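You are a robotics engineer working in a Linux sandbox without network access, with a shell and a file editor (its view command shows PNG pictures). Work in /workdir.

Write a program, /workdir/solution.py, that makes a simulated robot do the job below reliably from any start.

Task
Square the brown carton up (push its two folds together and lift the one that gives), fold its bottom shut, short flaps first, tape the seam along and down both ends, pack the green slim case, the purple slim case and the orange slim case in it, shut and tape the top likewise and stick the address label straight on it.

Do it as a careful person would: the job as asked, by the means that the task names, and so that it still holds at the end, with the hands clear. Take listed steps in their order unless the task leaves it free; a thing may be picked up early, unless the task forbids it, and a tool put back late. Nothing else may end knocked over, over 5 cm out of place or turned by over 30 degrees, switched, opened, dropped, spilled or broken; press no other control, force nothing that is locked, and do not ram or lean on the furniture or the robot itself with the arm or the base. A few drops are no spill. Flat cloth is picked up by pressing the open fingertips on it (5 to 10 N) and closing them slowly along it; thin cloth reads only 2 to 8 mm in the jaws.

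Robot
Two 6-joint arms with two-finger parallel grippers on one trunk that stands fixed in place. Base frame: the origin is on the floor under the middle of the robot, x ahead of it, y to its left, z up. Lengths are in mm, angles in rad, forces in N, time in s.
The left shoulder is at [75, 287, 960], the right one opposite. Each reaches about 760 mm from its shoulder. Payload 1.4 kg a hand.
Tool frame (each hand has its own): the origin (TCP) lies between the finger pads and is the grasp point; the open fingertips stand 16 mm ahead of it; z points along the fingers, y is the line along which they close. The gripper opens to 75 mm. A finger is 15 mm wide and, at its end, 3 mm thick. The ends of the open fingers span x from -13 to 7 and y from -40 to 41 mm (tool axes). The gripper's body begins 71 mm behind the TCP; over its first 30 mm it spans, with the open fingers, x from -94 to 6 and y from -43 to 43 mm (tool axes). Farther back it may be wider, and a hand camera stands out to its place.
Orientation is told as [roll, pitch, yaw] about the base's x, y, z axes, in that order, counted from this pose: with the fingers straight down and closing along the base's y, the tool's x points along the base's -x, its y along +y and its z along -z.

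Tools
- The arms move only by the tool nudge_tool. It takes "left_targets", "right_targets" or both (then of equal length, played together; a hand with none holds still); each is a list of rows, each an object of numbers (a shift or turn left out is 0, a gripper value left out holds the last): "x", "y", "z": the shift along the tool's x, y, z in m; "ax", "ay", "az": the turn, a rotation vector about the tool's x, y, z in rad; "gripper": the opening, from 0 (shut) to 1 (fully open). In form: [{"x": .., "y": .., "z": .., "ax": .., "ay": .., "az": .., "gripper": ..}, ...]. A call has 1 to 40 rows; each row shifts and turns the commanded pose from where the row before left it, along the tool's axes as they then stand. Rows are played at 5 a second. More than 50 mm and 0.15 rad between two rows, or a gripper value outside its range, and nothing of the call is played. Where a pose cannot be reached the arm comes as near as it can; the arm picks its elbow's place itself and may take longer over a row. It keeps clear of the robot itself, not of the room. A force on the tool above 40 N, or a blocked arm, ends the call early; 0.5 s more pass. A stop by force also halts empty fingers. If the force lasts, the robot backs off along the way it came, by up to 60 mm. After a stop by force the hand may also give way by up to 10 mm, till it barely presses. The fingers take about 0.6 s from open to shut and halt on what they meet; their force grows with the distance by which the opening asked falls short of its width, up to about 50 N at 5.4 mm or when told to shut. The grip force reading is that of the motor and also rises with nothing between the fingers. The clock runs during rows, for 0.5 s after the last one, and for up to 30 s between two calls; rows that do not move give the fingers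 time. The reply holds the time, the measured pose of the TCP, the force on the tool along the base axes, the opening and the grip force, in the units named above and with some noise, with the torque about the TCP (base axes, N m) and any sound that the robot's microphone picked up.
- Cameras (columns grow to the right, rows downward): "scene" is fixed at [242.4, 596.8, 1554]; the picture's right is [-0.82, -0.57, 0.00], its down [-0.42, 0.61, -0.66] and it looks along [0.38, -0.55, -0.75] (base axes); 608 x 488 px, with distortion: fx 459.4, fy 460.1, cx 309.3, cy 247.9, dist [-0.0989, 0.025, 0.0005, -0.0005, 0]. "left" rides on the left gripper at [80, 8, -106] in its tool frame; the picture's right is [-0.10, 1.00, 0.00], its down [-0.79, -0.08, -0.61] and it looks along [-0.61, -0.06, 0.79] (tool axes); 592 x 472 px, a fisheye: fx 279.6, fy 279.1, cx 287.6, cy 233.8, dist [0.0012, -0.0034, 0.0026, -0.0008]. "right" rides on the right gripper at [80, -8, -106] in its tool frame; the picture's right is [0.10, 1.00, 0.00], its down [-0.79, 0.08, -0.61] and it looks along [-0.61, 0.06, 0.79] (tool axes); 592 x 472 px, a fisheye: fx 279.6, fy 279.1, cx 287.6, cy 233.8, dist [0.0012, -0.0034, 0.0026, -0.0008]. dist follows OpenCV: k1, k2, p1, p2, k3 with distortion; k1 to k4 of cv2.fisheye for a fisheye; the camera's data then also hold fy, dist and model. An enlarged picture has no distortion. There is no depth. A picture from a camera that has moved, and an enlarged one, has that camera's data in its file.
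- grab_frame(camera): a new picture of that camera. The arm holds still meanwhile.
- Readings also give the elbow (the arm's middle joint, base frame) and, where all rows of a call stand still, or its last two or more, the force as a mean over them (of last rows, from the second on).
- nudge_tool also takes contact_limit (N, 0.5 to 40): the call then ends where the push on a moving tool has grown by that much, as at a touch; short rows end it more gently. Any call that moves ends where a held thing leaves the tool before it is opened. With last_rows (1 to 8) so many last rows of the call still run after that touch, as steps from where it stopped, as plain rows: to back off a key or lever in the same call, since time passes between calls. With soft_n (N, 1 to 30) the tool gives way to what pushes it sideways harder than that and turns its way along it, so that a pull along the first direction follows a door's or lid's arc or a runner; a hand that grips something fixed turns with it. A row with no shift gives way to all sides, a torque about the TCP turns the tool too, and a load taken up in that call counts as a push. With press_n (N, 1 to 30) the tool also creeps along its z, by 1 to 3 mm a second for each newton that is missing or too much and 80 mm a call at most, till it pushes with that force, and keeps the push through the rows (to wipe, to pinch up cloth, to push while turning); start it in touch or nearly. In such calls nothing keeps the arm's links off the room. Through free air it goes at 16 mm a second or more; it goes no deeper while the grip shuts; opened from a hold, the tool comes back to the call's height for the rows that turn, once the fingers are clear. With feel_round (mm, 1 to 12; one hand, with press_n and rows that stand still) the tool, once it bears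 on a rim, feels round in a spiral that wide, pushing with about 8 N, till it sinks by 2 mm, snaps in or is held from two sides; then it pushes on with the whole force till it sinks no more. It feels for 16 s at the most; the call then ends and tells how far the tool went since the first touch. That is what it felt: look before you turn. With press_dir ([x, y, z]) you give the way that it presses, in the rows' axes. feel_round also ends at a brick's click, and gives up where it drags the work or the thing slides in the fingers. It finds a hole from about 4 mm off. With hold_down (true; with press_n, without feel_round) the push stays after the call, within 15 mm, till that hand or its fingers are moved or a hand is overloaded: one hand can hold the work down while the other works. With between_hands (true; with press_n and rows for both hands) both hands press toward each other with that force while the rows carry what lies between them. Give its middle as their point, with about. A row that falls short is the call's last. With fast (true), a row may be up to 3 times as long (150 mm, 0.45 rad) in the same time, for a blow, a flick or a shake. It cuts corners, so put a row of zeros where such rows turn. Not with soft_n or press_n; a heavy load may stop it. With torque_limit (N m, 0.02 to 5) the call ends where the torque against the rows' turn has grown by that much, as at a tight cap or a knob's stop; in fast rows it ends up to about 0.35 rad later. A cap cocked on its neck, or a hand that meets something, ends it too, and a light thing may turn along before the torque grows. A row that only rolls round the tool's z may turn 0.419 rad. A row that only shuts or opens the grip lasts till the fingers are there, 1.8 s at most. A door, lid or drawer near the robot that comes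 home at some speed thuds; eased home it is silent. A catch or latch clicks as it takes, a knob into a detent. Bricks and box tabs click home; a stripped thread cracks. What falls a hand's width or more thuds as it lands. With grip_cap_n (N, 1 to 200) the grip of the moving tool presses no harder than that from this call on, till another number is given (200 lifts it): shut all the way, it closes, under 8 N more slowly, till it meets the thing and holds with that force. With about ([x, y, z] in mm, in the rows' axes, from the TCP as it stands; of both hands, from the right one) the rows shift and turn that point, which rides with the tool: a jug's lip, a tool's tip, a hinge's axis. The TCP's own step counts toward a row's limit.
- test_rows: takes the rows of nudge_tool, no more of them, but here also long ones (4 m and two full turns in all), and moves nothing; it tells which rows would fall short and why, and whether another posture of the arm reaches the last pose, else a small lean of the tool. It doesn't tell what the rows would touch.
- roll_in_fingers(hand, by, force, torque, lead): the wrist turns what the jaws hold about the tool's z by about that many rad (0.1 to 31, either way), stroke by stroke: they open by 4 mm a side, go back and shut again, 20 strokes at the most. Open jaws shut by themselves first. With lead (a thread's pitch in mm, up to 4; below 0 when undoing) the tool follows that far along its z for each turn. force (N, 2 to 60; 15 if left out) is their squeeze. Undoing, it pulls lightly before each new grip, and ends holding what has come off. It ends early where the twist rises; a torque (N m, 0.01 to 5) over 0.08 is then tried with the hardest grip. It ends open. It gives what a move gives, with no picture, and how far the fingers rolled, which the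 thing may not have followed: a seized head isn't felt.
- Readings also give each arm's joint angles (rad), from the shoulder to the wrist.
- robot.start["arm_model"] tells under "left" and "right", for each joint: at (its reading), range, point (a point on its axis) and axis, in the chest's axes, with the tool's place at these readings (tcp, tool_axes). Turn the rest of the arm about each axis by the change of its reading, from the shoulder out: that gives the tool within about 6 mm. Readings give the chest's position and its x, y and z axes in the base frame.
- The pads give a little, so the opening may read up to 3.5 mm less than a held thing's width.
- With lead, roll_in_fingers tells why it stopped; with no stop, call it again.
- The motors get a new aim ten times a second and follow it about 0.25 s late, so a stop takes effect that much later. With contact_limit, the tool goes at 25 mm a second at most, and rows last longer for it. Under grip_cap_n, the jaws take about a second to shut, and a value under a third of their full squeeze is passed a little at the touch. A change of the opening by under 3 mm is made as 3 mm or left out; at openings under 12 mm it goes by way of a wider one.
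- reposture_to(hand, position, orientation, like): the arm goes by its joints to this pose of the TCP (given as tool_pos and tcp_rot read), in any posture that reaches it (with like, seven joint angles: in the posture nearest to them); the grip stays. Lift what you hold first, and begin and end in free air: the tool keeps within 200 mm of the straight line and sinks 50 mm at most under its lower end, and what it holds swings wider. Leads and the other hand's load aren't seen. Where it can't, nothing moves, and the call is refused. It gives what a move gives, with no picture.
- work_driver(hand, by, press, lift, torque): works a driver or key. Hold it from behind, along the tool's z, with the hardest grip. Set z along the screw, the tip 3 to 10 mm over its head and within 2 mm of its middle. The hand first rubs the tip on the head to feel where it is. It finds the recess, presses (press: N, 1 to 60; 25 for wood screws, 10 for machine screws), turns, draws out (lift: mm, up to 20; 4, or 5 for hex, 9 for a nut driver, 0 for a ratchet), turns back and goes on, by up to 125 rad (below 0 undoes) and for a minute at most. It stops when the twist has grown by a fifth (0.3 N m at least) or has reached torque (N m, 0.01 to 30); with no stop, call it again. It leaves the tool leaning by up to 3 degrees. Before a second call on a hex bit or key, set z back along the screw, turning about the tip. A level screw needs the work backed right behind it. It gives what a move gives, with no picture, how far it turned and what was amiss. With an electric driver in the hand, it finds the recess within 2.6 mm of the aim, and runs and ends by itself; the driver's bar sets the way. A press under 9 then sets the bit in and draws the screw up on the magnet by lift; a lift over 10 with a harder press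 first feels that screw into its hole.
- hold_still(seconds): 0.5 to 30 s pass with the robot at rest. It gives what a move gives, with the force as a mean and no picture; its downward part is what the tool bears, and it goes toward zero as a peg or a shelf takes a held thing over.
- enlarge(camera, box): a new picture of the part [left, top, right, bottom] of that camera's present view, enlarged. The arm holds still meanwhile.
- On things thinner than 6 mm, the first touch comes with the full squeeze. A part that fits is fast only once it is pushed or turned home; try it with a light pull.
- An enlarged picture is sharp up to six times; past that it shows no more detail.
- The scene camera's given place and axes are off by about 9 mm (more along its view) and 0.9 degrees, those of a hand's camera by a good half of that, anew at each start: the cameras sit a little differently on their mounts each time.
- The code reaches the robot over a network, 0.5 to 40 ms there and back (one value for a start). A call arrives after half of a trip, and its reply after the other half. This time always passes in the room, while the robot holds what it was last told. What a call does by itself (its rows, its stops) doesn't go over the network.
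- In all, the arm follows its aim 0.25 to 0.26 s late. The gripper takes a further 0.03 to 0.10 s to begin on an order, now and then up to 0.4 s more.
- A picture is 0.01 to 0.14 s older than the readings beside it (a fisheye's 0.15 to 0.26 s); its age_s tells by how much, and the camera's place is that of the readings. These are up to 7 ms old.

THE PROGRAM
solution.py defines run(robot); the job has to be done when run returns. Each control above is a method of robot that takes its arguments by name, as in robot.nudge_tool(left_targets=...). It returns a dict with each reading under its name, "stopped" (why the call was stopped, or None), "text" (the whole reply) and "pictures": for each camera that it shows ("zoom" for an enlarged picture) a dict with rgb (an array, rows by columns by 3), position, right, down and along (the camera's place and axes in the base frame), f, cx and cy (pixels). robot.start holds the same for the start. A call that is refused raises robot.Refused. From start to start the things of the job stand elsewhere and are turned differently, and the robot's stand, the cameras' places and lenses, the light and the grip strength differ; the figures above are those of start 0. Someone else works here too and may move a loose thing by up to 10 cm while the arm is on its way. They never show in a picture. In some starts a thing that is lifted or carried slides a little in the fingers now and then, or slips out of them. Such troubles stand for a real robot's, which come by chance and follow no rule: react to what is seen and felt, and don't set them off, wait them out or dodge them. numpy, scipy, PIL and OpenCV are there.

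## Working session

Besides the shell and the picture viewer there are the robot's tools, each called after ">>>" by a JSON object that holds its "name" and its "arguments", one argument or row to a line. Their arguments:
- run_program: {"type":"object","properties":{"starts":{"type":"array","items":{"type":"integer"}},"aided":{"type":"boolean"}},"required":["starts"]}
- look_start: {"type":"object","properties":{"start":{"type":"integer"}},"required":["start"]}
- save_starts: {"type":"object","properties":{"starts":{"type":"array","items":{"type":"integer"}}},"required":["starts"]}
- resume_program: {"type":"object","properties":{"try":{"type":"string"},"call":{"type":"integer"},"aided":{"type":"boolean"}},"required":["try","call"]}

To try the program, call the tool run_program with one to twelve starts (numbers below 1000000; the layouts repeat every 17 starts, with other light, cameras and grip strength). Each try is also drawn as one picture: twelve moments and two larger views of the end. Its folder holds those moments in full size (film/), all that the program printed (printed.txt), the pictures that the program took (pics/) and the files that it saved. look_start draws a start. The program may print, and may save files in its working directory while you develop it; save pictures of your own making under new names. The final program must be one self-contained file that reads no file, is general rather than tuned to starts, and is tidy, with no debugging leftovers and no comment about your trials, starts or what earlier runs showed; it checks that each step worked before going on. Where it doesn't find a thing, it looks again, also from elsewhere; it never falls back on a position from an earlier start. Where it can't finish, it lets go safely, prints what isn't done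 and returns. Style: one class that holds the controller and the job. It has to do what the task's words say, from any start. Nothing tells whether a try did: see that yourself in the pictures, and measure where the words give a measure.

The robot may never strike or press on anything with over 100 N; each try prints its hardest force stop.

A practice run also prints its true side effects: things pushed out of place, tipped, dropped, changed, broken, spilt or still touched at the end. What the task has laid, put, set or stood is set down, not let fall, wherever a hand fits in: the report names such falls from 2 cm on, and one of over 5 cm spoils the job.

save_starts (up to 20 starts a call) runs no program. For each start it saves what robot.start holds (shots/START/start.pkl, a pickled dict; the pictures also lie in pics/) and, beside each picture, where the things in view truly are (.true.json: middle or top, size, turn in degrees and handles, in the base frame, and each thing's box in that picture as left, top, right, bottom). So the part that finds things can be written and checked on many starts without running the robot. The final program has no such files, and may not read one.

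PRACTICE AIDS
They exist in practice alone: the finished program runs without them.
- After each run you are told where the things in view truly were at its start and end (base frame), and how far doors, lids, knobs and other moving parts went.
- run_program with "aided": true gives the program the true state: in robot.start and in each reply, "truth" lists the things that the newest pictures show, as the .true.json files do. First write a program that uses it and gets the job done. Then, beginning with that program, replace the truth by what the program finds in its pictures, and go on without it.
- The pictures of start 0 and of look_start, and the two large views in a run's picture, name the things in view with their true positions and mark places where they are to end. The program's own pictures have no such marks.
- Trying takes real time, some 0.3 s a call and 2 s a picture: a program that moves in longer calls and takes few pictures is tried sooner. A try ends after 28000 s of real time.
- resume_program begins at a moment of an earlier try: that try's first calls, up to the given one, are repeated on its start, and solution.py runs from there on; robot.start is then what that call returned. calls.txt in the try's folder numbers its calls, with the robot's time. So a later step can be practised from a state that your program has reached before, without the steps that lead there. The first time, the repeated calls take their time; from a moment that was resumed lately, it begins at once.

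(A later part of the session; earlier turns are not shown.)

```bash
cd /workdir; cat src/2_shapes.py src/5_find.py
```

```text
def ramp(values, zero, one):
    return np.clip((values - zero) / (one - zero), 0, 1)


def table_colour(shot):
    """The commonest colourless shade on the table in this picture."""
    where = project(shot, block(np.arange(360, 640, 8), np.arange(-380, 580, 8), (TABLE,))).round().astype(int)
    where = where[((where >= 0) & (where < shot['rgb'].shape[1::-1])).all(1)]
    where = where[~hidden(shot, 5)[where[:, 1], where[:, 0]]]
    colours = np.log(cv2.blur(shot['rgb'], (3, 3))[where[:, 1], where[:, 0]] + 3.)
    colours = colours[colours[:, 1] > np.percentile(colours[:, 1], 80) - .45]
    warmth = colours[:, 0] - colours[:, 2]
    return np.median(colours[warmth < np.percentile(warmth, 15) + .12], 0)


def likeness(shot, kind):
    """Per pixel: 1 where it has the colour of `kind`, -1 where it has not, 0 where the picture cannot tell."""
    raw = cv2.GaussianBlur(shot['rgb'].astype(np.float32), (0, 0), .8)
    red, green, blue = np.moveaxis(np.log(raw + 3) - shot['table'], 2, 0)
    a, b = red - green, green - blue
    lit = ramp(np.maximum(red, green), -1.5, -1.1)
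    if kind == 'card':
        match = (2 * ramp(b, .07, .23) * ramp(a, -.05, .05) - 1) * ramp(a, .6, .5) * lit
    elif kind == 'red':
        match = 2 * ramp(a - b, .2, .45) * ramp(a, .25, .45) * ramp(b, -.25, -.15) * lit - 1
    elif kind == 'orange':
        match = 2 * ramp(a, .3, .5) * ramp(a - .6 * b, .1, .25) * ramp(b, .15, .3) - 1
    elif kind == 'green':
        match = 2 * ramp(a, -.08, -.22) * ramp(green, -.1, -.3) - 1
    elif kind == 'purple':
        match = 2 * ramp(b, -.1, -.3) * ramp(a, 0, .08) - 1
    elif kind == 'dark':
        match = ramp(np.maximum(red, green), -.15, -.4)
    else:
        white = ramp(blue, .12, .32) * ramp(abs(b), .25, .15)
        match = 2 * cv2.morphologyEx(white, cv2.MORPH_CLOSE, np.ones((7, 7))) - 1
    return (match * ~hidden(shot, 3) * (raw.max(2) > 6)).astype(np.float32)


def sample(shot, image, points):
    """The image's values at a grid of points in the room; 0 outside the picture."""
    ahead = (points - shot['place']) @ shot['axes'][:, 2] > .3 * np.linalg.norm(points - shot['place'], axis=-1)
    return cv2.remap(image, project(shot, points).astype(np.float32), None, cv2.INTER_LINEAR) * ahead.astype(np.float32)


def plane(centre, u, v, half_u, half_v, step):
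    a, b = np.meshgrid(np.arange(-half_u, half_u + 1, step), np.arange(-half_v, half_v + 1, step))
    return centre + a[..., None] * u + b[..., None] * v


def sweep(shots, kind, size, centre, reach):
    """Middle and heading of the level rectangle near `centre` that best shows the colour, with none of it around.

    What is white has to be framed by the dark feeder as well.
    """
    maps = [likeness(shot, kind) for shot in shots]
    frames = [(kind == 'white') * likeness(shot, 'dark') / 2 - np.maximum(image, 0) for shot, image in zip(shots, maps)]
    inner, outer = (tuple(side // 4 + rim | 1 for side in size) for rim in (0, 10))
    best = []
    for angle in range(-90, 90, 6):
        grid = plane(centre, *turn(UP, angle)[:, :2].T, reach, reach, 4)
        votes, frame = (sum(sample(shot, image, grid) for shot, image in zip(shots, images)) for images in (maps, frames))
        within, around = (cv2.boxFilter(frame, -1, box, normalize=False) for box in (inner, outer))
        score = cv2.blur(votes, inner) + (around - within) / (np.prod(outer) - np.prod(inner))
        score[(grid[..., 0] < 190) & (abs(grid[..., 1]) < 480)] = -9
        best.append((score.max(), *grid.reshape(-1, 3)[score.argmax()], angle))
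    return np.array(max(best)[1:])


def window(shot, kind, centre, radius):
    """The colour's likeness as a lens without distortion would see it round `centre`, and that lens."""
    ahead = unit(centre - shot['place'])
    right = unit(cross(shot['axes'][:, 1], ahead))
    axes = np.column_stack([right, cross(ahead, right), ahead])
    distance = max(length(centre - shot['place']), .7 * radius)
    grid = plane(shot['place'] + distance * ahead, right, axes[:, 1], radius, radius, radius / 200)[:401, :401]
    return sample(shot, likeness(shot, kind), grid), shot['place'], axes, 200 * distance / radius


def outline(view, parts):
    image, place, axes, focal = view
    mask = np.zeros(image.shape, np.uint8)
    for part in parts:
        local = (part - place) @ axes
        corners = 200 + focal * local[:, :2] / np.maximum(local[:, 2:], 20)
        cv2.fillConvexPoly(mask, cv2.convexHull((16 * corners).astype(np.int32)), 1, cv2.LINE_8, 4)
    return mask


def fit(shots, kind, shape, start, steps, radius):
    """The values near `start` for which the convex parts of shape(*values) best cover the colour in all pictures.

    Also gives the share of the shape that shows the colour, from -1 to 1, in the pictures that see it.
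    """
    views = [window(shot, kind, np.vstack(shape(*start)).mean(0), radius) for shot in shots]

    def score(values):
        parts = shape(*values)
        return sum(np.vdot(view[0], outline(view, parts)) for view in views)

    values, best = np.array(start, float), score(start)
    for scale in .5 ** np.arange(6):
        for _ in range(12):
            before = values
            for step in np.diag(steps)[np.nonzero(steps)] * scale:
                for trial in (values + step, values - step):
                    if (found := score(trial)) > best + 30 * scale:
                        values, best = trial, found
                        break
            if values is before:
                break
    masks = [outline(view, shape(*values)) for view in views]
    seen = sum(np.vdot(abs(view[0]), mask) for view, mask in zip(views, masks))
    return values, best / max(seen, .25 * max(mask.sum() for mask in masks), 1)


def lying(points, x, y, z, angle):
    """Points of a thing's own frame, for that thing at this place and heading."""
    return points @ turn(UP, angle).T + vec(x, y, z)


def axes_of(place):
    """A thing's origin, and the level directions along and across its heading."""
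    return vec(*place[:3]), *turn(UP, place[3])[:, :2].T


def disc(x, y, radius, zs):
    return np.array([(x + radius * cos(t), y + radius * sin(t), z) for t in range(0, 360, 20) for z in zs])


def carton_panels(centre, u, v, w, upper=(0, 0, 0, 0), lower=(0, 0, 0, 0)):
    """Walls and flaps of the carton, whose axis is w; the flaps' angles are those at +u, -u, +v and -v."""
    panels = []
    walls = ((u, 113, v, 88, 47), (-u, 113, v, 88, 47), (v, 88, u, 113, 50.5), (-v, 88, u, 113, 50.5))
    for (out, away, along, half, high), *angles in zip(walls, upper, lower):
        edge = centre + out * away + np.outer((-1, 1), along) * half
        hinge = centre + out * away + np.outer((-1, 1), along) * (half - 9)
        panels.append(np.vstack([edge + w * high, edge - w * high]))
        for end, angle in zip((w, -w), angles):
            panels.append(np.vstack([hinge + end * high, hinge + end * (high + 86 * cos(angle)) - out * 86 * sin(angle)]))
    return panels


def flat_shape(*place):
    return [lying(block((-135.5, 135.5), (-194, 194), (1, 10)), *place)]


def tube_shape(x, y, z, angle, lower, lean, left, right):
    """The carton lying on a short wall, open toward the robot, its long walls leaning to the left by `lean`."""
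    foot, ahead, v = axes_of((x, y, z, angle))
    u = UP * cos(lean) + v * sin(lean)
    return carton_panels(foot + 113 * u, u, v, -ahead, (0, 0, left, right), (lower,) * 4)


def standing_shape(x, y, z, angle, lower, *upper):
    """The carton with its axis upright, z being the height of its walls' middle."""
    middle, u, v = axes_of((x, y, z, angle))
    return carton_panels(middle, u, v, UP, upper, (lower,) * 4)


def case_shape(*place):
    halves = (77, 18, 11), (69, 26, 11), (69, 18, 19), (73.5, 22.5, 15.5)
    return [lying(np.vstack([block((-a, a), (-b, b), (19 - c, 19 + c)) for a, b, c in halves]), *place)]


def gun_shape(*place):
    """The tape gun's red parts, handle and hub; its origin is under the handle's middle and it heads for its roller."""
    return [lying(block((-62, 62), (-11, 11), (17, 41)), *place), lying(disc(126, 25, 37, (55, 57)), *place)]


def label_shape(*place):
    return [lying(block((-57, 57), (-38, 38), (75,)), *place)]


def held_label(aside, along, twist):
    """The label as it droops from the fingers, in the tool's frame."""
    return block((-38, 38), (0,), (-15, 99)) @ (turn(Y, twist) @ turn(X, -9)).T + TIP + (aside, 0, along)


# Colour, shape, size and height of the patch to search for, and the radius that holds the thing.
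THINGS = {'flat carton': ('card', flat_shape, (271, 386), 8, 280), 'tape gun': ('red', gun_shape, (124, 24), 35, 190),
          'address label': ('white', label_shape, (114, 76), 75, 110),
          **{colour + ' case': (colour, case_shape, (150, 50), 25, 130) for colour in ('green', 'purple', 'orange')}}
CASES = ('green case', 'purple case', 'orange case')
# The corners of the boxes that hold each thing, in its own frame.
BOXES = {'carton': [((-114, -89, -137), (114, 89, 137))], 'address label': [((-57, -60, 0), (86, 60, 80))],
         'tape gun': [((-62, -12, 0), (70, 12, 42)), ((70, -50, 0), (245, 80, 58))],
         **dict.fromkeys(CASES, [((-77, -26, 0), (77, 26, 38))])}
OPEN, SHUT = (0, 0, 0, 0), (90, 90, 90, 90)
TUBE_STEPS, STANDING_STEPS = (30, 30, 0, 5, 0, 5, 5, 5), (20, 20, 0, 4, 0, 0, 0, 4, 4)


def leftover(shots, kind, parts, radius):
    """How much of the colour shows just outside these parts, as a share of what shows inside."""
    outside = inside = 0
    for shot in shots:
        view = window(shot, kind, np.vstack(parts).mean(0), radius)
        mask = outline(view, parts)
        rim = cv2.dilate(mask, np.ones((41, 41))) - cv2.dilate(mask, np.ones((7, 7)))
        outside += (view[0][rim > 0] > .5).sum()
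        inside += (view[0][mask > 0] > .5).sum()
    return outside / max(inside, 1)


def tape_shown(shots, top, u, v):
    """For the near end, the seam and the far end: how much warmer in colour than the card beside it each seen bit is."""
    faces = (-u, -UP, (14, 32, 50)), (UP, u, range(-100, 101, 20)), (u, -UP, (14, 32, 50))
    shown = [{} for _ in faces]
    for shot in shots:
        colour = np.log(cv2.blur(shot['rgb'], (3, 3)) + np.float32(3))
        warmth, free = colour[..., 0] - colour[..., 2], np.float32(~hidden(shot, 3))
        for bits, (out, along, places) in zip(shown, faces):
            for place in places:
                centre = top + 113.5 * u * (out @ u) + along * place
                grids = [plane(centre + aside * v, along, v, 4, 10, 2) for aside in (0, 48, -48)]
                middle, *sides = (sample(shot, warmth, grid).mean() if sample(shot, free, grid).min() > .9 else None for grid in grids)
                sides = [side for side in sides if side is not None]
                if sides and middle is not None and unit(shot['place'] - centre) @ out > .2:
                    bits[place] = max(bits.get(place, -1), middle - np.mean(sides))
    return [np.array(list(bits.values())) for bits in shown]


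# How the fingers' sloping edge meets each flap as it folds: the flap's angle, the offset along its hinge, the edge's
# rise, swing and roll, the flap's distance from the fingertips, and the downward force.
FOLDS = {'far': ((0, -10, 11, 15, 10, 34, 9), (12, -10, 11, 15, 10, 32, 9), (45, -10, 11, 15, 10, 26, 7),
                 (75, -10, 14, 15, 10, 22, 5), (90, -10, 32, 13, 9, 22, 5), (120, -10, 47, 9, 6, 22, 5)),
         'near': ((0, -12, 12, 18, -18, 34, 9), (12, -12, 12, 18, -18, 32, 9), (45, -12, 13, 18, -18, 26, 7),
                  (70, -12, 17, 18, -18, 22, 5), (85, -12, 22, 18, -18, 22, 6), (110, -12, 22, 18, -18, 22, 10)),
         'left': ((0, 0, 13, 0, 18, 32, 11), (12, 0, 13, 0, 18, 32, 11), (30, 5, 13, 0, 15, 30, 9),
                  (50, 10, 13, 0, 12, 28, 9), (90, 20, 13, 0, 7, 24, 12)),
         'right': ((0, 60, -14, 0, 14, 22, 8), (20, 60, -14, 0, 14, 22, 9), (40, 60, -6, 0, 12, 22, 9),
                   (90, 40, 14, 0, 8, 18, 6))}
SKID, HEEL = unit((-45, 0, -49)), vec(-5, 0, 16)
# The tape gun in the left hand: its roller, its hub and its outline.
ROLLER, HUB = vec(186.5, 34.5, 0), disc(80, -25, 37, (-31,))
HELD_GUN = block((-108, 16), (-11, 11), (-16, 8)), np.vstack([disc(80, -25, 56, (-33, 25)), disc(186, 30, 16, (-33, 25))])
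# The weight of each held thing, and its centre in the tool's frame.
WEIGHTS = {'tape gun': (3.7, vec(75, -15, 0)), **dict.fromkeys(CASES, (.6, vec(-22, 0, 12)))}

    # ---- Finding things ----

    def looks(self, cameras=CAMERAS):
        return [self.look(camera) for camera in cameras]

    def looks_from(self, degrees, free=HANDS):
        self.retreat(*free)
        self.move(**{hand: self.posture(hand, degrees, None) for hand in free}, by_joints=True, rest=2)
        return self.looks()

    def spot(self, name, shots, near=None):
        """Place and heading of a thing on the table, or None if these pictures do not show it."""
        kind, shape, size, height, radius = THINGS[name]
        shots = [dict(shot, screens=shot['screens'] + self.screens) for shot in shots]
        centre, reach = (vec(500, 100, 0), 560) if near is None else (vec(*near[:2], 0), radius + 110)
        guess = sweep(shots, kind, size, centre + UP * (self.table + height), reach) - (0, 0, height, 0)
        flips = (0,) if shape is not gun_shape else (0, 180) if near is None else (180 * (cos(guess[3] - near[3]) < 0),)
        fits = [fit(shots, kind, shape, guess + (0, 0, 0, flip), (6, 6, 2, 3), radius) for flip in flips]
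        place, quality = max(fits, key=lambda found: found[1])
        apart = name not in CASES or leftover(shots, kind, shape(*place), radius) < .3
        return place if quality > .5 and apart and abs(place[2] - self.table) < 25 else None

    def find(self, name, shots=None, free=HANDS):
        """Where a thing lies now; the free hands look from elsewhere if it does not show."""
        place = self.spot(name, shots or self.looks(), self.places.get(name))
        for degrees in LOOKOUTS:
            if place is None:
                place = self.spot(name, self.looks_from(degrees, free))
        self.require(place is not None, f'the {name} was not found')
        self.places[name] = place
        return place

    def retreat(self, *hands, height=300):
        """Lifts these hands straight up till they pass over all that stands on the table."""
        for hand in hands:
            self.aim_here(hand)
        low = {hand: self.table + height - self.point(hand)[2] for hand in hands}
        if any(rise > 0 for rise in low.values()):
            self.move(**{hand: shifted(self.aim[hand], UP * rise) for hand, rise in low.items() if rise > 0})

    def come_to(self, find, hover):
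        """Takes the hands to hover(place) and looks again, till the thing is still where they went."""
        place = find()
        for _ in range(4):
            self.move(**hover(place), by_joints=True, rest=2)
            earlier, place = place, find()
            if length(place[:2] - earlier[:2]) < 15:
                return place
        raise RuntimeError('a thing kept moving')

    def match(self, shape, guesses, steps, shots):
        """The values of the carton's shape near one of the guesses, or None if the pictures show no such shape."""
        fits = [fit(shots, 'card', shape, guess, steps, 290) for guess in guesses]
        fits = [(values, quality, leftover(shots, 'card', shape(*values), 290)) for values, quality in fits]
        values, quality, left = max(fits, key=lambda found: found[1] - 2 * found[2])
        if quality < .85 - .05 * len(self.packed) or left > .06:
            return None
        self.screens = shape(*values)
        return values

    def follow(self, shape, guesses, steps, cameras=CAMERAS):
        """Matches the carton's shape; if both hands are free, they look from elsewhere where it does not show."""
        values = self.match(shape, guesses, steps, self.looks(cameras))
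        for degrees in LOOKOUTS[:2]:
            if values is None and cameras == CAMERAS:
                values = self.match(shape, guesses, steps, self.looks_from(degrees))
        self.require(values is not None, 'the carton is not as it should be')
        return values
```

```bash
cd /workdir; cat src/8_tape.py src/92_job.py
```

```text
    # ---- Taping ----

    @staticmethod
    def on_handle(place, along, height=0., grip=None, head_first=True):
        """The left hand on the lying gun's handle, with its camera or its back toward the gun's head."""
        origin, ahead, _ = axes_of(place)
        return Aim(origin + along * ahead + UP * (25 + height), leaned(ahead if head_first else -ahead), ZERO, grip=grip)

    def take_gun(self, along, head_first):
        """Grips the lying gun's handle and tells where the gun lay."""

        def find():
            return np.r_[self.find('tape gun', free=('left',))[:2], self.table, self.places['tape gun'][3]]

        place = self.come_to(find, lambda found: {'left': self.on_handle(found, along, 110, 60, head_first)})
        self.go('left', self.on_handle(place, along, 35, 60, head_first))
        self.settle('left', within=2)
        self.go('left', self.on_handle(place, along, 0, 60, head_first), step=12)
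        self.settle('left', within=2)
        self.require(self.has_arrived('left'), 'the hand did not get down round the handle of the tape gun')
        self.grip(['left'], 0)
        self.require(17 < self.opening('left') < 27, 'the hand missed the handle of the tape gun')
        return place

    def slide_gun(self, goal):
        """Slides the gun on the table to another place and heading."""
        for _ in range(3):
            place = self.find('tape gun')
            if length(place[:2] - goal[:2]) < 25 and abs(place[3] - goal[3]) < 10:
                return
            goal = np.r_[goal[:2], self.table, goal[3]]
            along = max((20, 0, -20, -40), key=lambda along: min(
                .1, *(self.slack('left', self.on_handle(end, along, 35, head_first=False)) for end in (place, goal))))
            place = self.take_gun(along, False)
            self.go('left', *(self.on_handle(place + share * (goal - place), along, 2, head_first=False) for share in (.33, .67, 1)),
                    step=12, swing=4)
            self.settle('left', within=4)
            self.let_gun_go(goal)
        raise RuntimeError('the tape gun could not be slid into place')

    def let_gun_go(self, place):
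        self.places['tape gun'], self.held['left'] = place, None
        self.aim_here('left')
        self.grip(['left'], 60)
        self.go('left', shifted(self.aim['left'], 110 * UP))
        self.park('left')

    def gun_rest(self):
        """Where the gun lies between uses, turned so that the left hand can take it head first."""
        return vec(self.work[0] + 10, 335, self.table, 100)

    def turn_gun(self):
        self.slide_gun(self.gun_rest())

    def fetch_gun(self):
        place = self.take_gun(46, True)
        self.held['left'], self.roller_at, self.aside = 'tape gun', ROLLER, 0.
        self.go('left', self.on_handle(place, 46, 130), step=15)

    def lay_gun_down(self):
        place = self.gun_rest()
        self.go('left', self.on_handle(place, 46, 150), by_joints=True)
        self.go('left', self.on_handle(place, 46, 25), step=15)
        self.held['left'] = None
        self.go('left', self.on_handle(place, 46, 0), step=6)
        self.let_gun_go(place)

    def check_gun(self):
        """Sees by its hub how the gun sits in the fingers, and so where its roller is."""
        shot = dict(self.look('left'), screens=[])
        p, R = forward('left', self.joints('left'))
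        slid, quality = fit([shot], 'red', lambda *slid: [(HUB + slid) @ R.T + p], ZERO, (4, 2, 4), 70)
        self.require(quality > .8 and (abs(slid) < (25, 10, 15)).all(), 'the tape gun slipped in the fingers')
        aim, self.roller_at = self.aim['left'], ROLLER + slid * (1, 0, .7)
        self.aim['left'] = shifted(aim, aim.R @ (self.roller_at - aim.at), at=self.roller_at)

    def roller(self, along, high, lean=0., aside=0.):
        """The gun's roller at this place over the seam, its handle leaning ahead by `lean`, which draws it to the left."""
        middle, u, v = self.box()
        x = -UP * cos(lean) - u * sin(lean)
        return Aim(middle + along * u + (self.aside + aside + 3 - lean / 7.5) * v + UP * (52.5 + high),
                   np.column_stack([x, cross(-v, x), -v]), self.roller_at)

    def roll(self, aim, normal, force):
        """Rolls on to the aim, pressing on the face with this outward normal, while the right hand holds against it.

        Tells whether tape was heard to unroll.
        """
        here, drag, heard = self.point('left'), self.push('left'), len(self.sounds)
        self.require(abs((here - aim.p) @ normal) < 32, 'the roller lost the carton')
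        drag = .9 * (drag - normal * (drag @ normal))
        self.aim['left'] = shifted(self.aim['left'], normal * ((here - self.aim['left'].p) @ normal))
        self.move(shifted(aim, normal * ((here - aim.p) @ normal), force=drag * min(1, 4 / length(drag)) - force * normal),
                  self.braced(.8 * force * normal), step=8, swing=3.5)
        return any('rip' in sound for sound in self.sounds[heard:])

    def lay(self, normal, force, *stations):
        """Rolls through the stations; where the tape stays silent, goes back and tries a little to either side."""
        last = 0
        for self.aside in self.aside + vec(0, 9, -9):
            since = self.roller(*stations[last]).p
            for i in range(last, len(stations)):
                if self.roll(self.roller(*stations[i]), normal, force):
                    last, since = i, self.point('left')
                elif length(cross(self.point('left') - since, normal)) > 30:
                    break
            else:
                return
            for station in stations[i], stations[max(last - 1, 0)]:
                self.roll(self.roller(*station), normal, 1.5)
            last = max(last - 1, 0)
        raise RuntimeError('the tape did not take')

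    def braced(self, against=ZERO):
        return shifted(self.aim['right'], force=self.aim['right'].force * UP + against * (1, 1, 0))

    def on_carton(self, hand):
        """The hand's point along the seam, across it and over the top."""
        middle, u, v = self.box()
        return (self.point(hand) - middle - 52.5 * UP) @ np.column_stack([u, v, UP])

    def tape_near_end(self):
        """Sets the roller on the near end and rolls it up to the edge."""
        u = self.box()[1]
        self.go('left', self.roller(-110, 70, aside=110), by_joints=True)
        self.check_gun()
        self.go('left', self.roller(-155, 40, aside=70), self.roller(-155, -20), self.roller(-150, -53))
        self.settle('left', within=2.5)
        self.touch({'left': self.roller(-132, -53)}, u, 3, 34)
        self.lay(-u, 7, (-125, -53), (-125, -35), (-125, -16))
        self.roll(self.roller(-125, -14), -u, 1)

    def tape_seam(self):
        """Rolls along the seam; the right hand makes way once the tape holds the flaps."""
        _, u, v = self.box()
        self.move([self.roller(-125, 40), self.roller(-90, 40), self.roller(-90, 22)], self.braced(), step=10)
        self.check_gun()
        self.settle('left', within=3)
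        self.go('left', self.roller(-90, 6), step=6)
        self.roll(self.roller(-90, 12), UP, 4)
        self.lay(UP, 9, (-90, 12), (-74, 12), (-58, 12))
        self.lift_off('right', by=40 * UP - 130 * v + 15 * u)
        self.lay(UP, 9, *((along, 12) for along in range(-50, 31, 20)), (50, 12, 10), (65, 12, 26), (78, 12, 42), (88, 12, 52))
        self.hook()

    def hook(self):
        """Sets both fingers of the right hand over the near edge, as a stop for the carton."""

        def over_edge(height, grip):
            middle, u, _ = self.box()
            return self.roomiest('right', [Aim(middle - 113.5 * u + (52.5 + height) * UP, leaned(-u, -pitch * u),
                                               HEEL + 24 * SKID, grip=grip) for pitch in range(0, 30, 5)], .1)

        self.go('right', shifted(over_edge(60, 0), -70 * self.box()[2]), over_edge(60, 0), rest=2)
        self.places['carton'] = (self.places['carton'] + self.find_carton(SHUT, cameras=('right',))) / 2
        self.go('right', over_edge(40, 64), over_edge(15, 64), step=12)
        self.touch({'right': over_edge(10, 64)}, -UP, 6, 34)

    def tape_far_end(self):
        """Rolls over the far edge and down that end, where leaning the gun back cuts the tape."""
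        u = self.box()[1]
        self.check_gun()
        for along in range(96, 140, 5):
            if self.on_carton('left')[2] > 0:
                self.roll(self.roller(along, 12, 52), UP, 9)
        self.aside -= 8
        self.go('left', self.roller(142, -36, 52), step=6)
        self.settle('left', within=3)
        self.touch({'left': self.roller(132, -36, 52)}, -u, 3, 34)
        for self.aside in self.aside + vec(0, -10, 10):
            if any(self.roll(self.roller(125, high, 52), u, 8) for high in range(-36, -3, 4) if self.on_carton('left')[2] < -15):
                break
            self.roll(self.roller(125, -36, 52), u, 2)
        self.lay(u, 8, *((125, high, 52) for high in (-30, -40, -50, -62)))
        for lean in (45, 38, 30):
            self.roll(self.roller(125, -62, lean), u, 5)

    def leave_far_end(self):
        v = self.box()[2]
        self.move([self.roller(160, -55, 40), self.roller(175, 30, 5)], self.braced())
        self.lift_off('right', by=80 * UP - 60 * v)
        self.park('right')
        self.go('left', self.roller(0, 70), self.roller(-80, 70, aside=110))

    def check_tape(self):
        """Looks at the seam and at both ends, and tells whether all of them are taped."""
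        self.find_carton(SHUT)
        middle, u, v = self.box()
        top, shots = middle + 52.5 * UP, [self.look('scene')]
        for hand in HANDS:
            out = SIDE[hand] * (u + .5 * v)
            aim = Aim(top + SIDE[hand] * (130 * u + 100 * v) + 20 * UP, leaned(out, 10 * SIDE[hand] * v))
            self.go(hand, shifted(aim, 60 * UP), by_joints=True)
            self.go(hand, aim, rest=2)
            shots.append(self.look(hand))
            self.retreat(hand)
            self.park(hand)
        return all(len(face) > 1 and face.min() > .12 for face in tape_shown(shots, top, u, v))

    def seal(self):
        """Folds the upper flaps shut and tapes them, from whatever state they are in."""
        self.turn_gun()
        left, right = self.find_carton(OPEN, (60, 60, 0, 0), (88, 88, 47, 47), SHUT)[7:]
        if min(left, right) > 75 and self.check_tape():
            return
        if max(left, right) < 25:
            self.bring(self.work)
            self.fold_short_flaps()
        self.bring(self.work)
        self.fold_last_flap()
        self.hold_seam()
        self.fetch_gun()
        self.tape_near_end()
        self.tape_seam()
        self.tape_far_end()
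        self.leave_far_end()
        self.lay_gun_down()
        self.require(self.check_tape(), 'the tape has a gap')

    # ---- The job ----

    def let_go(self):
        """Sets down or releases what the hands hold, and takes them clear."""
        self.call('hold_still', seconds=1)
        for hand in HANDS:
            if self.opening(hand) < 12 and self.held[hand] != 'address label':
                self.held[hand] = None
        self.move(**{hand: Aim(self.point(hand), self.aim[hand].R, self.aim[hand].at,
                               grip=None if self.held[hand] else self.opening(hand) + 12) for hand in HANDS}, rest=4)
        if 'carton' in self.places and tuple(self.places['carton'][4:7]) == (90, 0, 0):
            self.leave_carton()
        if self.held['left']:
            rise = max(self.table + 260 - self.point('left', ROLLER)[2], 0)
            self.go('left', shifted(self.aim['left'], rise * UP), step=15)
        self.retreat('right')
        if self.held['left']:
            self.park('right')
            self.lay_gun_down()
        self.retreat('left')
        self.park('left')
        if self.held['right'] in CASES:
            self.put_case_back(self.held['right'])
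        elif self.held['right']:
            self.put_label_back()
        self.held['right'] = None
        self.park('right')

    def attempt(self, step, tries=4):
        """Does a step, and after each trouble lets go and begins it anew. Tells whether it got done."""
        for _ in range(tries):
            try:
                step()
                return True
            except RuntimeError as trouble:
                print(f'Trouble: {trouble}.')
            for _ in range(3):
                try:
                    self.let_go()
                    break
                except RuntimeError as trouble:
                    print(f'Trouble in letting go: {trouble}.')
        return False

    def steps(self):
        return {'calibrating the cameras': self.calibrate, 'finding the things': self.take_stock,
                'squaring the carton up': self.set_up, 'shutting and taping the bottom': self.seal,
                'turning the carton over': self.set_upright, 'packing the cases': self.pack,
                'shutting and taping the top': self.seal, 'sticking the label on': self.label}

    def run(self):
        undone = self.steps()
        for name, step in self.steps().items():
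            if not self.attempt(step):
                break
            del undone[name]
        if self.gun_home is not None and not self.attempt(lambda: self.slide_gun(self.gun_home)):
            undone['putting the tape gun back'] = None
        print('Not done: ' + ', '.join(undone) + '.' if undone else 'The carton is packed, taped and labelled.')


def run(robot):
    CartonJob(robot).run()
```

```bash
cd /workdir; cat src/6_open.py src/7_close.py
```

```text
    # ---- Squaring the carton and standing it up ----

    def take_stock(self):
        """Finds all things, and chooses where between them the carton is worked on."""
        shots = self.looks()
        for name in THINGS:
            self.find(name, shots)
        self.table = self.places['flat carton'][2]
        self.gun_home = self.places['tape gun']
        outlines = {name: np.vstack(THINGS[name][1](*self.places[name])) for name in THINGS}
        right = np.vstack([outlines[name] for name in CASES]
                          + [lying(block((-57, 86), (-60, 60), (0,)), *self.places['address label'])])
        x = np.clip(min(points[:, 0].min() for points in outlines.values()) + 100, 385, 440)
        y = np.clip((right[:, 1] + 157 - .7 * abs(right[:, 0] - x + 32)).max(), 65, 110)
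        self.work = vec(x, y, 23 + .09 * (x - 385))
        self.room = right[right[:, 0] < 570, 1].max(initial=-130), outlines['tape gun'][:, 1].min() - 10
        self.packing = vec(max(x - 25, 385), np.clip(self.room[0] + 112, 15, 50), 0)

    @staticmethod
    def tilted(hand, across, tilt, pitch):
        """Fingers down and closing along `across`, the wrist leaned to the hand's own side and back."""
        ahead = cross(across, UP)
        return turn(across, -pitch) @ leaned(-ahead, across * SIDE[hand] * tilt)

    def drag_flat(self):
        """Slides the flat carton by two fingertips to where there is room at both of its folds."""
        right, left = self.room
        goal = vec(max(self.work[0], 440), min(right + 275, (right + left) / 2 + 10), self.table, 0)

        def tips(place, height=0., force=ZERO):
            middle, ahead, across = axes_of(place)
            middle[2] = self.table + 10 + height
            return {hand: self.roomiest(hand, [Aim(middle + across * offset - ahead * 35, self.tilted(hand, across, 20, pitch),
                                                   force=force, grip=0) for pitch in range(18, -20, -3)])
                    for hand, offset in (('left', 160), ('right', -60))}

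        for _ in range(4):
            place = self.find('flat carton')
            if length(place[:2] - goal[:2]) < 14 and abs(place[3]) < 4:
                return
            place = self.come_to(lambda: self.find('flat carton'), lambda found: tips(found, 70))
            self.together(tips(place, 8))
            self.touch(tips(place), -UP, 6)
            starts = {hand: self.point(hand) - aim.p for hand, aim in tips(place).items()}
            path = [tips(place + share * (goal - place), force=-6 * UP) for share in (.33, .67, 1)]
            pull = {hand: path[-1][hand].p - aim.p for hand, aim in tips(place).items()}
            self.together(*({hand: shifted(aim, starts[hand], force=aim.force + 2.5 * pull[hand] / (length(pull[hand]) + 10))
                             for hand, aim in stage.items()} for stage in path), step=10)
            self.lift_off(*HANDS)
            self.places['flat carton'] = goal
            self.park(*HANDS)
        raise RuntimeError('the flat carton could not be slid into place')

    def lift_off(self, *hands, by=60 * UP):
        """Eases these hands' push where they are and lifts them."""
        eased = {hand: Aim(self.point(hand), self.aim[hand].R, self.aim[hand].at) for hand in hands}
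        self.move(**{hand: [aim, shifted(aim, 12 * UP), shifted(aim, by)] for hand, aim in eased.items()}, step=15)

    def square(self):
        """Pushes the two folds together, lifts the right one as it gives, and bends the creases past square."""
        gap = 19
        jig = vec(-1, gap / 2 + 2.2, 16)
        rest = (gap + 4.4) * sin(23)

        def at_folds(place, wide, height=0., squeeze=0., down=0.):
            middle, _, across = axes_of(place)
            middle[2] = self.table + height
            return {'left': Aim(middle + across * (196 + wide) + UP, self.tilted('left', across, 22, 0), TIP,
                                -across * squeeze - UP * down, 0),
                    'right': Aim(middle - across * (196 + wide) + UP * rest, self.tilted('right', across, 23, 0), jig,
                                 across * squeeze - UP * down, gap)}

        def grasped(place):
            """The place between the fingertips, which is nearer than the carton's where things crowd the hands."""
            places = [place - np.r_[back * axes_of(place)[1], 0] for back in (0, 12, 24, 36)]
            return max(places, key=lambda at: min(14, *(self.clearance(hand, aim, 'address label', 'tape gun')
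                                                        for hand, aim in at_folds(at, 12).items())))

        place = self.come_to(lambda: grasped(self.find('flat carton')), lambda found: at_folds(found, 12, 70))
        across = axes_of(place)[2]
        self.together(at_folds(place, 12, 10))
        self.settle(*HANDS, within=2.5)
        self.touch(at_folds(place, 12), -UP, 3)
        floor = {hand: self.point(hand)[2] - aim.p[2] for hand, aim in at_folds(place, 0).items()}
        self.together({hand: shifted(aim, UP * floor[hand]) for hand, aim in at_folds(place, -2, 0, 4, 3).items()}, step=5)
        self.table += np.mean(list(floor.values()))
        left, right = self.point('left'), self.point('right')
        self.require(abs((left - right) @ across - 392) < 12, 'the fingertips missed the folds')
        for squeeze in (9, 16):
            self.move(**{hand: shifted(self.aim[hand], p=p, force=-SIDE[hand] * squeeze * across - 4 * UP)
                         for hand, p in zip(HANDS, (left, right))})
            self.require((self.point('left') - self.point('right')) @ across > 355, 'a fingertip slipped off its fold')
        crease = (left + right) / 2 - 25 * across
        crease[2] = right[2] - 6
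        slide = np.clip(self.room[0] + 155, 75, 110) + 85 - crease[1]

        def opened(angle, rocked, squeeze, left_tilt, right_tilt, slid):
            """The folds of the carton opened by `angle` and rocked to the right about its lower crease."""
            origin = crease + across * slide * slid
            a = origin + 217 * (across * cos(rocked) + UP * sin(rocked))
            c = origin + 168 * (UP * sin(angle - rocked) - across * cos(angle - rocked))
            c[2] = max(c[2], right[2])
            force = unit(c - a) * squeeze
            pitches = range(0, 50, 5) if angle > 20 else (0,)
            return {'left': self.roomiest('left', [Aim(a, self.tilted('left', across, left_tilt, pitch), TIP,
                                                       force - UP * (1 if rocked else 3)) for pitch in pitches]),
                    'right': self.roomiest('right', [Aim(c, self.tilted('right', across, right_tilt, pitch), jig,
                                                         -force - UP * (rocked > 0)) for pitch in pitches])}

        self.together(opened(8, 0, 16, 22, 23, 0), opened(15, 0, 15, 22, 28, 0), opened(25, 0, 12, 22, 35, 0), step=7)
        self.require(self.point('right')[2] > right[2] + 25 and min(length(self.push(hand)) for hand in HANDS) > 5,
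                     'the fold did not rise')
        self.together(*(opened(*stage) for stage in ((40, 8, 8, 30, 42, .1), (60, 24, 6, 45, 50, .3), (90, 38, 4.5, 55, 55, .6),
                                                     (110, 45, 4, 60, 58, .8), (128, 50, 4, 62, 60, 1))), step=10)
        self.call('hold_still', seconds=22)
        self.together(*(opened(*stage, 1) for stage in ((125, 64, 3, 58, 55), (121, 78, 3, 54, 50), (113, 92, 2, 49, 43),
                                                        (103, 101, 1, 45, 38))), step=7)
        left, right = (self.aim[hand]._replace(force=ZERO) for hand in HANDS)
        self.move([shifted(left, 25 * (across + UP)), shifted(left, 130 * across + 30 * UP, R=self.tilted('left', across, 45, 25))],
                  [shifted(right, 5 * UP - 15 * across), shifted(right, 90 * UP - 50 * across)], step=12)
        self.park(*HANDS)
        self.places['tube'] = vec(*(crease + across * (slide - 85) + (self.places['flat carton'] - place)[:3])[:2],
                                  self.table, place[3], 0, 0, 0, 0)
        self.require(abs(self.find_tube()[5]) < 14, 'the carton did not stay square')

    def find_tube(self):
        self.places['tube'] = self.follow(tube_shape, [self.places['tube']], TUBE_STEPS)
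        return self.places['tube']

    def lies_open(self, lower):
        """Whether the carton lies on a short wall, with its far flaps at this angle."""
        x, y, _, angle = self.places.get('carton', self.places['tube'])[:4]
        guesses = [vec(x + ahead, y, self.table, angle, lower, 0, 0, 0) for ahead in (0, 80)]
        place = self.match(tube_shape, guesses, TUBE_STEPS, self.looks())
        if place is not None:
            self.places['tube'] = place
        return place is not None

    def stand_up(self):
        """Takes the lying carton by the long flaps that face the robot and raises them in two strokes."""
        lower = self.places['tube'][4]
        middle = 52.3 if lower else 136.5

        def start(place):
            foot, ahead, across = axes_of(place)
            return vec(*(foot - 127 * ahead + 168 * sin(place[5]) * across)[:2], place[3])

        def ends(x, y, angle, raised, pitch, up=0., back=0., wide=0., grip=None):
            """Both hands at the long flaps' ends, the carton being raised from lying (0) to standing (90)."""
            end, ahead, across = axes_of((x, y, self.table + up + (middle + 126) * sin(raised) + 168 * cos(raised), angle))
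            end -= back * (ahead * cos(raised) - UP * sin(raised))
            return {hand: Aim(end + SIDE[hand] * across * (86 + wide - 76 * sin(bent) * (1 - raised / 90)),
                              turn(UP, 6 * (hand == 'right')) @ leaned(-ahead, (pitch - 90) * ahead), ZERO, grip=grip)
                    for hand, bent in zip(HANDS, self.places['tube'][6:])}

        first = start(self.come_to(self.find_tube, lambda found: ends(*start(found), 0, 62, 75, 32, 15, 44)))
        last = vec(self.work[0] + 45, max(self.work[1], 60), 6)
        half = vec(first[0] + 27, first[1], first[2] / 2)
        self.together(ends(*first, 0, 31, back=31))
        self.settle(*HANDS, within=2.5)
        self.together(ends(*first, 0, 31), step=12)
        self.grip_flaps(*HANDS)
        self.together(*(ends(*(first + share * (half - first)), 37 * share, 31 + 35 * share, up)
                        for share, up in ((.33, 5), (.67, 8), (1, 0))), step=15)
        for hand in HANDS:
            self.grip([hand], 16)
            self.go(hand, ends(*half, 37, 8)[hand])
            self.grip_flaps(hand)
        self.together(*(ends(*(half + share * (last - half)), 37 + 53 * share, 8 + 51 * share, up)
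                        for share, up in ((.33, 10), (.67, 12), (1, 12), (1, -2))), step=15)
        self.grip(HANDS, 40)
        self.together(ends(*last, 90, 48, back=50))
        self.park(*HANDS)
        self.places['carton'] = vec(last[0] - 55, last[1] - 6, self.table + middle, last[2], lower, 0, 0, 0, 0)

    def set_up(self):
        if 'tube' not in self.places:
            self.drag_flat()
            self.square()
        if 'carton' not in self.places or self.lies_open(0):
            self.stand_up()
        self.find_carton()

    def grip_flaps(self, *hands):
        self.grip(hands, 0, 20)
        self.require(all(self.opening(hand) > 1 for hand in hands), 'a hand missed its flap')

    def bring(self, to, within=14):
        """Moves the standing carton to this place and heading."""
        for _ in range(4):
            place = self.find_carton()
            if length(place[:2] - to[:2]) < within and abs(place[3] - to[2]) < .3 * within:
                return
            (self.carry if max(place[7:]) < 25 else self.shove)(to)
            self.park(*HANDS)
            self.places['carton'][[0, 1, 3]] = to
        raise RuntimeError('the carton could not be set in its place')

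    def carry(self, to):
        """Carries the carton by its upright long flaps."""

        def ends(place, up=0., grip=None):
            middle, u, v = axes_of(place)
            tops = {hand: middle - 15 * u + SIDE[hand] * v * (86 - 74 * sin(bent)) + UP * (50.5 + 74 * cos(bent) + up)
                    for hand, bent in zip(HANDS, place[7:])}
            return {hand: Aim(top, leaned(-u, -35 * u + 3 * SIDE[hand] * v), ZERO, grip=grip) for hand, top in tops.items()}

        place = self.come_to(self.find_carton, lambda found: ends(found, 65, 44))
        goal = np.r_[to[:2], place[2], to[2], place[4:]]
        self.together(ends(place, 35), ends(place), step=12)
        self.grip_flaps(*HANDS)
        self.together(ends(place, 10), *(ends(place + share * (goal - place), 10) for share in (.33, .67, 1)), step=12)
        self.settle(*HANDS, within=3)
        self.together(ends(goal, -1), step=6)
        self.grip(HANDS, 40)
        self.together(ends(goal, 60))

    def pinched(self, place, along, height, wide=0., force=0.):
        """Both closed fingertips on the long walls of the carton at this place and heading."""
        spot, u, v = axes_of((*place[:2], self.table + height, place[2]))
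        return {hand: Aim(spot + along * u + (90 + wide) * SIDE[hand] * v,
                          self.tilted(hand, v, 43, pitch) @ turn(UP, -SIDE[hand] * 10), TIP, -force * SIDE[hand] * v, 0)
                for hand, pitch in zip(HANDS, (5, 35))}

    def shove(self, to):
        """Slides the carton between two fingertips; its folded flaps keep it square."""
        height = self.places['carton'][2] - self.table + 20
        first = self.come_to(lambda: self.find_carton()[[0, 1, 3]], lambda found: self.pinched(found, 0, height + 90, 55))
        self.together(self.pinched(first, 0, height, 30), self.pinched(first, 0, height, 10))
        self.settle(*HANDS, within=2.5)
        self.together(*(self.pinched(first + share * (to - first), 0, height, 0, 3.5) for share in (0, .33, .67, 1)), step=6, swing=2)
        self.together(self.pinched(to, 0, height), self.pinched(to, 0, height + 8, 35), self.pinched(to, 0, height + 100, 60), step=15)

    # ---- Folding the flaps shut ----

    def box(self):
        return axes_of(self.places['carton'])

    def find_carton(self, *flaps, cameras=CAMERAS):
        """Follows the standing carton, whose upper flaps are as before, or else at one of these sets of angles."""
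        guesses = [np.r_[self.places['carton'][:5], angles] for angles in flaps or [self.places['carton'][5:]]]
        self.places['carton'] = self.follow(standing_shape, guesses, STANDING_STEPS, cameras)
        return self.places['carton']

    @staticmethod
    def skid(way, rise, swing=0., roll=0.):
        """Tool axes with which the fingers' sloping edge climbs from their tips toward `way` by `rise`."""
        edge = unit(way * cos(rise) + UP * sin(rise) + cross(UP, way) * np.tan(np.radians(swing)))
        side = unit(cross(UP, edge))
        return turn(edge, roll) @ np.column_stack([edge, side, cross(edge, side)]) @ np.array([SKID, Y, cross(SKID, Y)])

    def on_flap(self, flap, angle, lift=None, twist=None):
        """The fingers' sloping edge presses on the edge of a flap folded by `angle`, or hovers over it by `lift`."""
        middle, u, v = self.box()
        inward, away, high = {'far': (-u, 108, 47), 'near': (u, 108, 47), 'left': (-v, 86, 50.5), 'right': (v, 86, 50.5)}[flap]
        angles, *columns = np.transpose(FOLDS[flap])
        offset, rise, swing, roll, reach, force = (np.interp(angle, angles, column) for column in columns)
        side, face = cross(UP, inward), UP * sin(angle) - inward * cos(angle)
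        hinge = middle - inward * away + UP * high + side * offset
        R = self.skid(-v if flap == 'right' else inward, rise, swing + (self.twists[flap] if twist is None else twist), roll)
        tip = 86 * (UP * cos(angle) + inward * sin(angle)) + 2 * face - reach * R @ SKID
        tip -= side * (tip @ side) / 2
        if flap != 'right':
            tip += face * max(0, 2 - tip @ face)
        return Aim(hinge + tip + UP * (lift or 0), R, HEEL, -UP * force * (lift is None), 0)

    def fold(self, hand, flap, end, start=0):
        """Comes down on a flap's edge and folds it to this angle."""
        self.twists[flap] = max((0, -4, 4, -8, 8, -12, -16), key=lambda twist: min(
            .15, *(self.slack(hand, self.on_flap(flap, angle, twist=twist)) for angle, *_ in FOLDS[flap])))
        self.go(hand, self.on_flap(flap, start, 40), by_joints=True)
        self.go(hand, self.on_flap(flap, start, 8))
        self.settle(hand, within=3)
        self.go(hand, self.on_flap(flap, start, 0), self.on_flap(flap, start), step=8)
        self.fold_on(hand, flap, start, end)

    def fold_on(self, hand, flap, start, end):
        """Follows the flap's arc stage by stage, and presses harder wherever the flap stays behind."""
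        extra = 0.
        for angle in np.linspace(start, end, (end - start) // 12 + 2):
            aim = self.on_flap(flap, angle)
            for _ in range(4):
                self.go(hand, shifted(aim, force=aim.force - extra * UP), step=8)
                behind = self.point(hand)[2] - aim.p[2]
                extra = np.clip(extra + .25 * (behind - 5), 0, 8)
                if behind < 10:
                    break
            self.require(behind < 16, f'the {flap} flap did not fold')

    def fold_short_flaps(self):
        """Folds both short flaps, and the right long one over them to keep them down."""
        left, right = self.find_carton()[7:]
        self.fold('left', 'far', 110)
        self.call('hold_still', seconds=10)
        middle, u, v = self.box()
        self.go('left', *(self.on_flap('far', angle, 8) for angle in (95, 80, 60)),
                Aim(middle + 175 * UP + 40 * (v - u), leaned(v, 25 * v - 20 * u)))
        self.find_carton((62, 0, left, right))
        self.fold('left', 'near', 105)
        self.find_carton((105, 125, left, right), cameras=('scene', 'right'))
        self.fold('right', 'right', 44)
        middle, u, v = self.box()
        self.go('left', shifted(self.on_flap('near', 105, 0), 125 * UP + 42 * v), step=12)
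        self.park('left')
        self.fold_on('right', 'right', 44, 88)
        self.go('right', self.on_flap('right', 60, 15), self.on_flap('right', 30, 30))
        self.find_carton((86, 88, left, 45))

    def fold_last_flap(self):
        """Folds the left long flap, which takes the right one along; the right hand stays on the seam."""
        bent = int(min(self.places['carton'][7], 88))
        self.fold('right', 'left', 90, bent if bent > 15 else 0)
        self.find_carton((90, 90, 90, 85), cameras=('scene', 'left'))

    def hold_seam(self):
        """Draws the right hand back till it only just spans the seam, while the left one pins the flap that it leaves."""
        middle, u, v = self.box()
        pin = Aim(middle - 60 * u + 28 * v + 52.5 * UP, leaned(u + v, 35 * v - 30 * u))
        self.go('left', shifted(pin, 60 * UP + 70 * v - 20 * u), by_joints=True)
        self.touch({'left': shifted(pin, 12 * UP)}, -UP, 10)
        seat = shifted(self.aim['right'], p=self.point('right'), force=-3 * UP)
        goal = middle + 12 * u + 20 * v + UP * (seat.p[2] - middle[2])
        self.go('right', seat, shifted(seat, p=goal, force=2.5 * unit(goal - seat.p) - 3 * UP), step=8)
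        self.go('right', shifted(seat, p=np.r_[self.point('right')[:2], goal[2]], force=-11 * UP))
        self.lift_off('left', by=50 * UP + 90 * v - 30 * u)
        self.park('left')
        self.find_carton((90, 90, 90, 85), cameras=('scene', 'left'))
```

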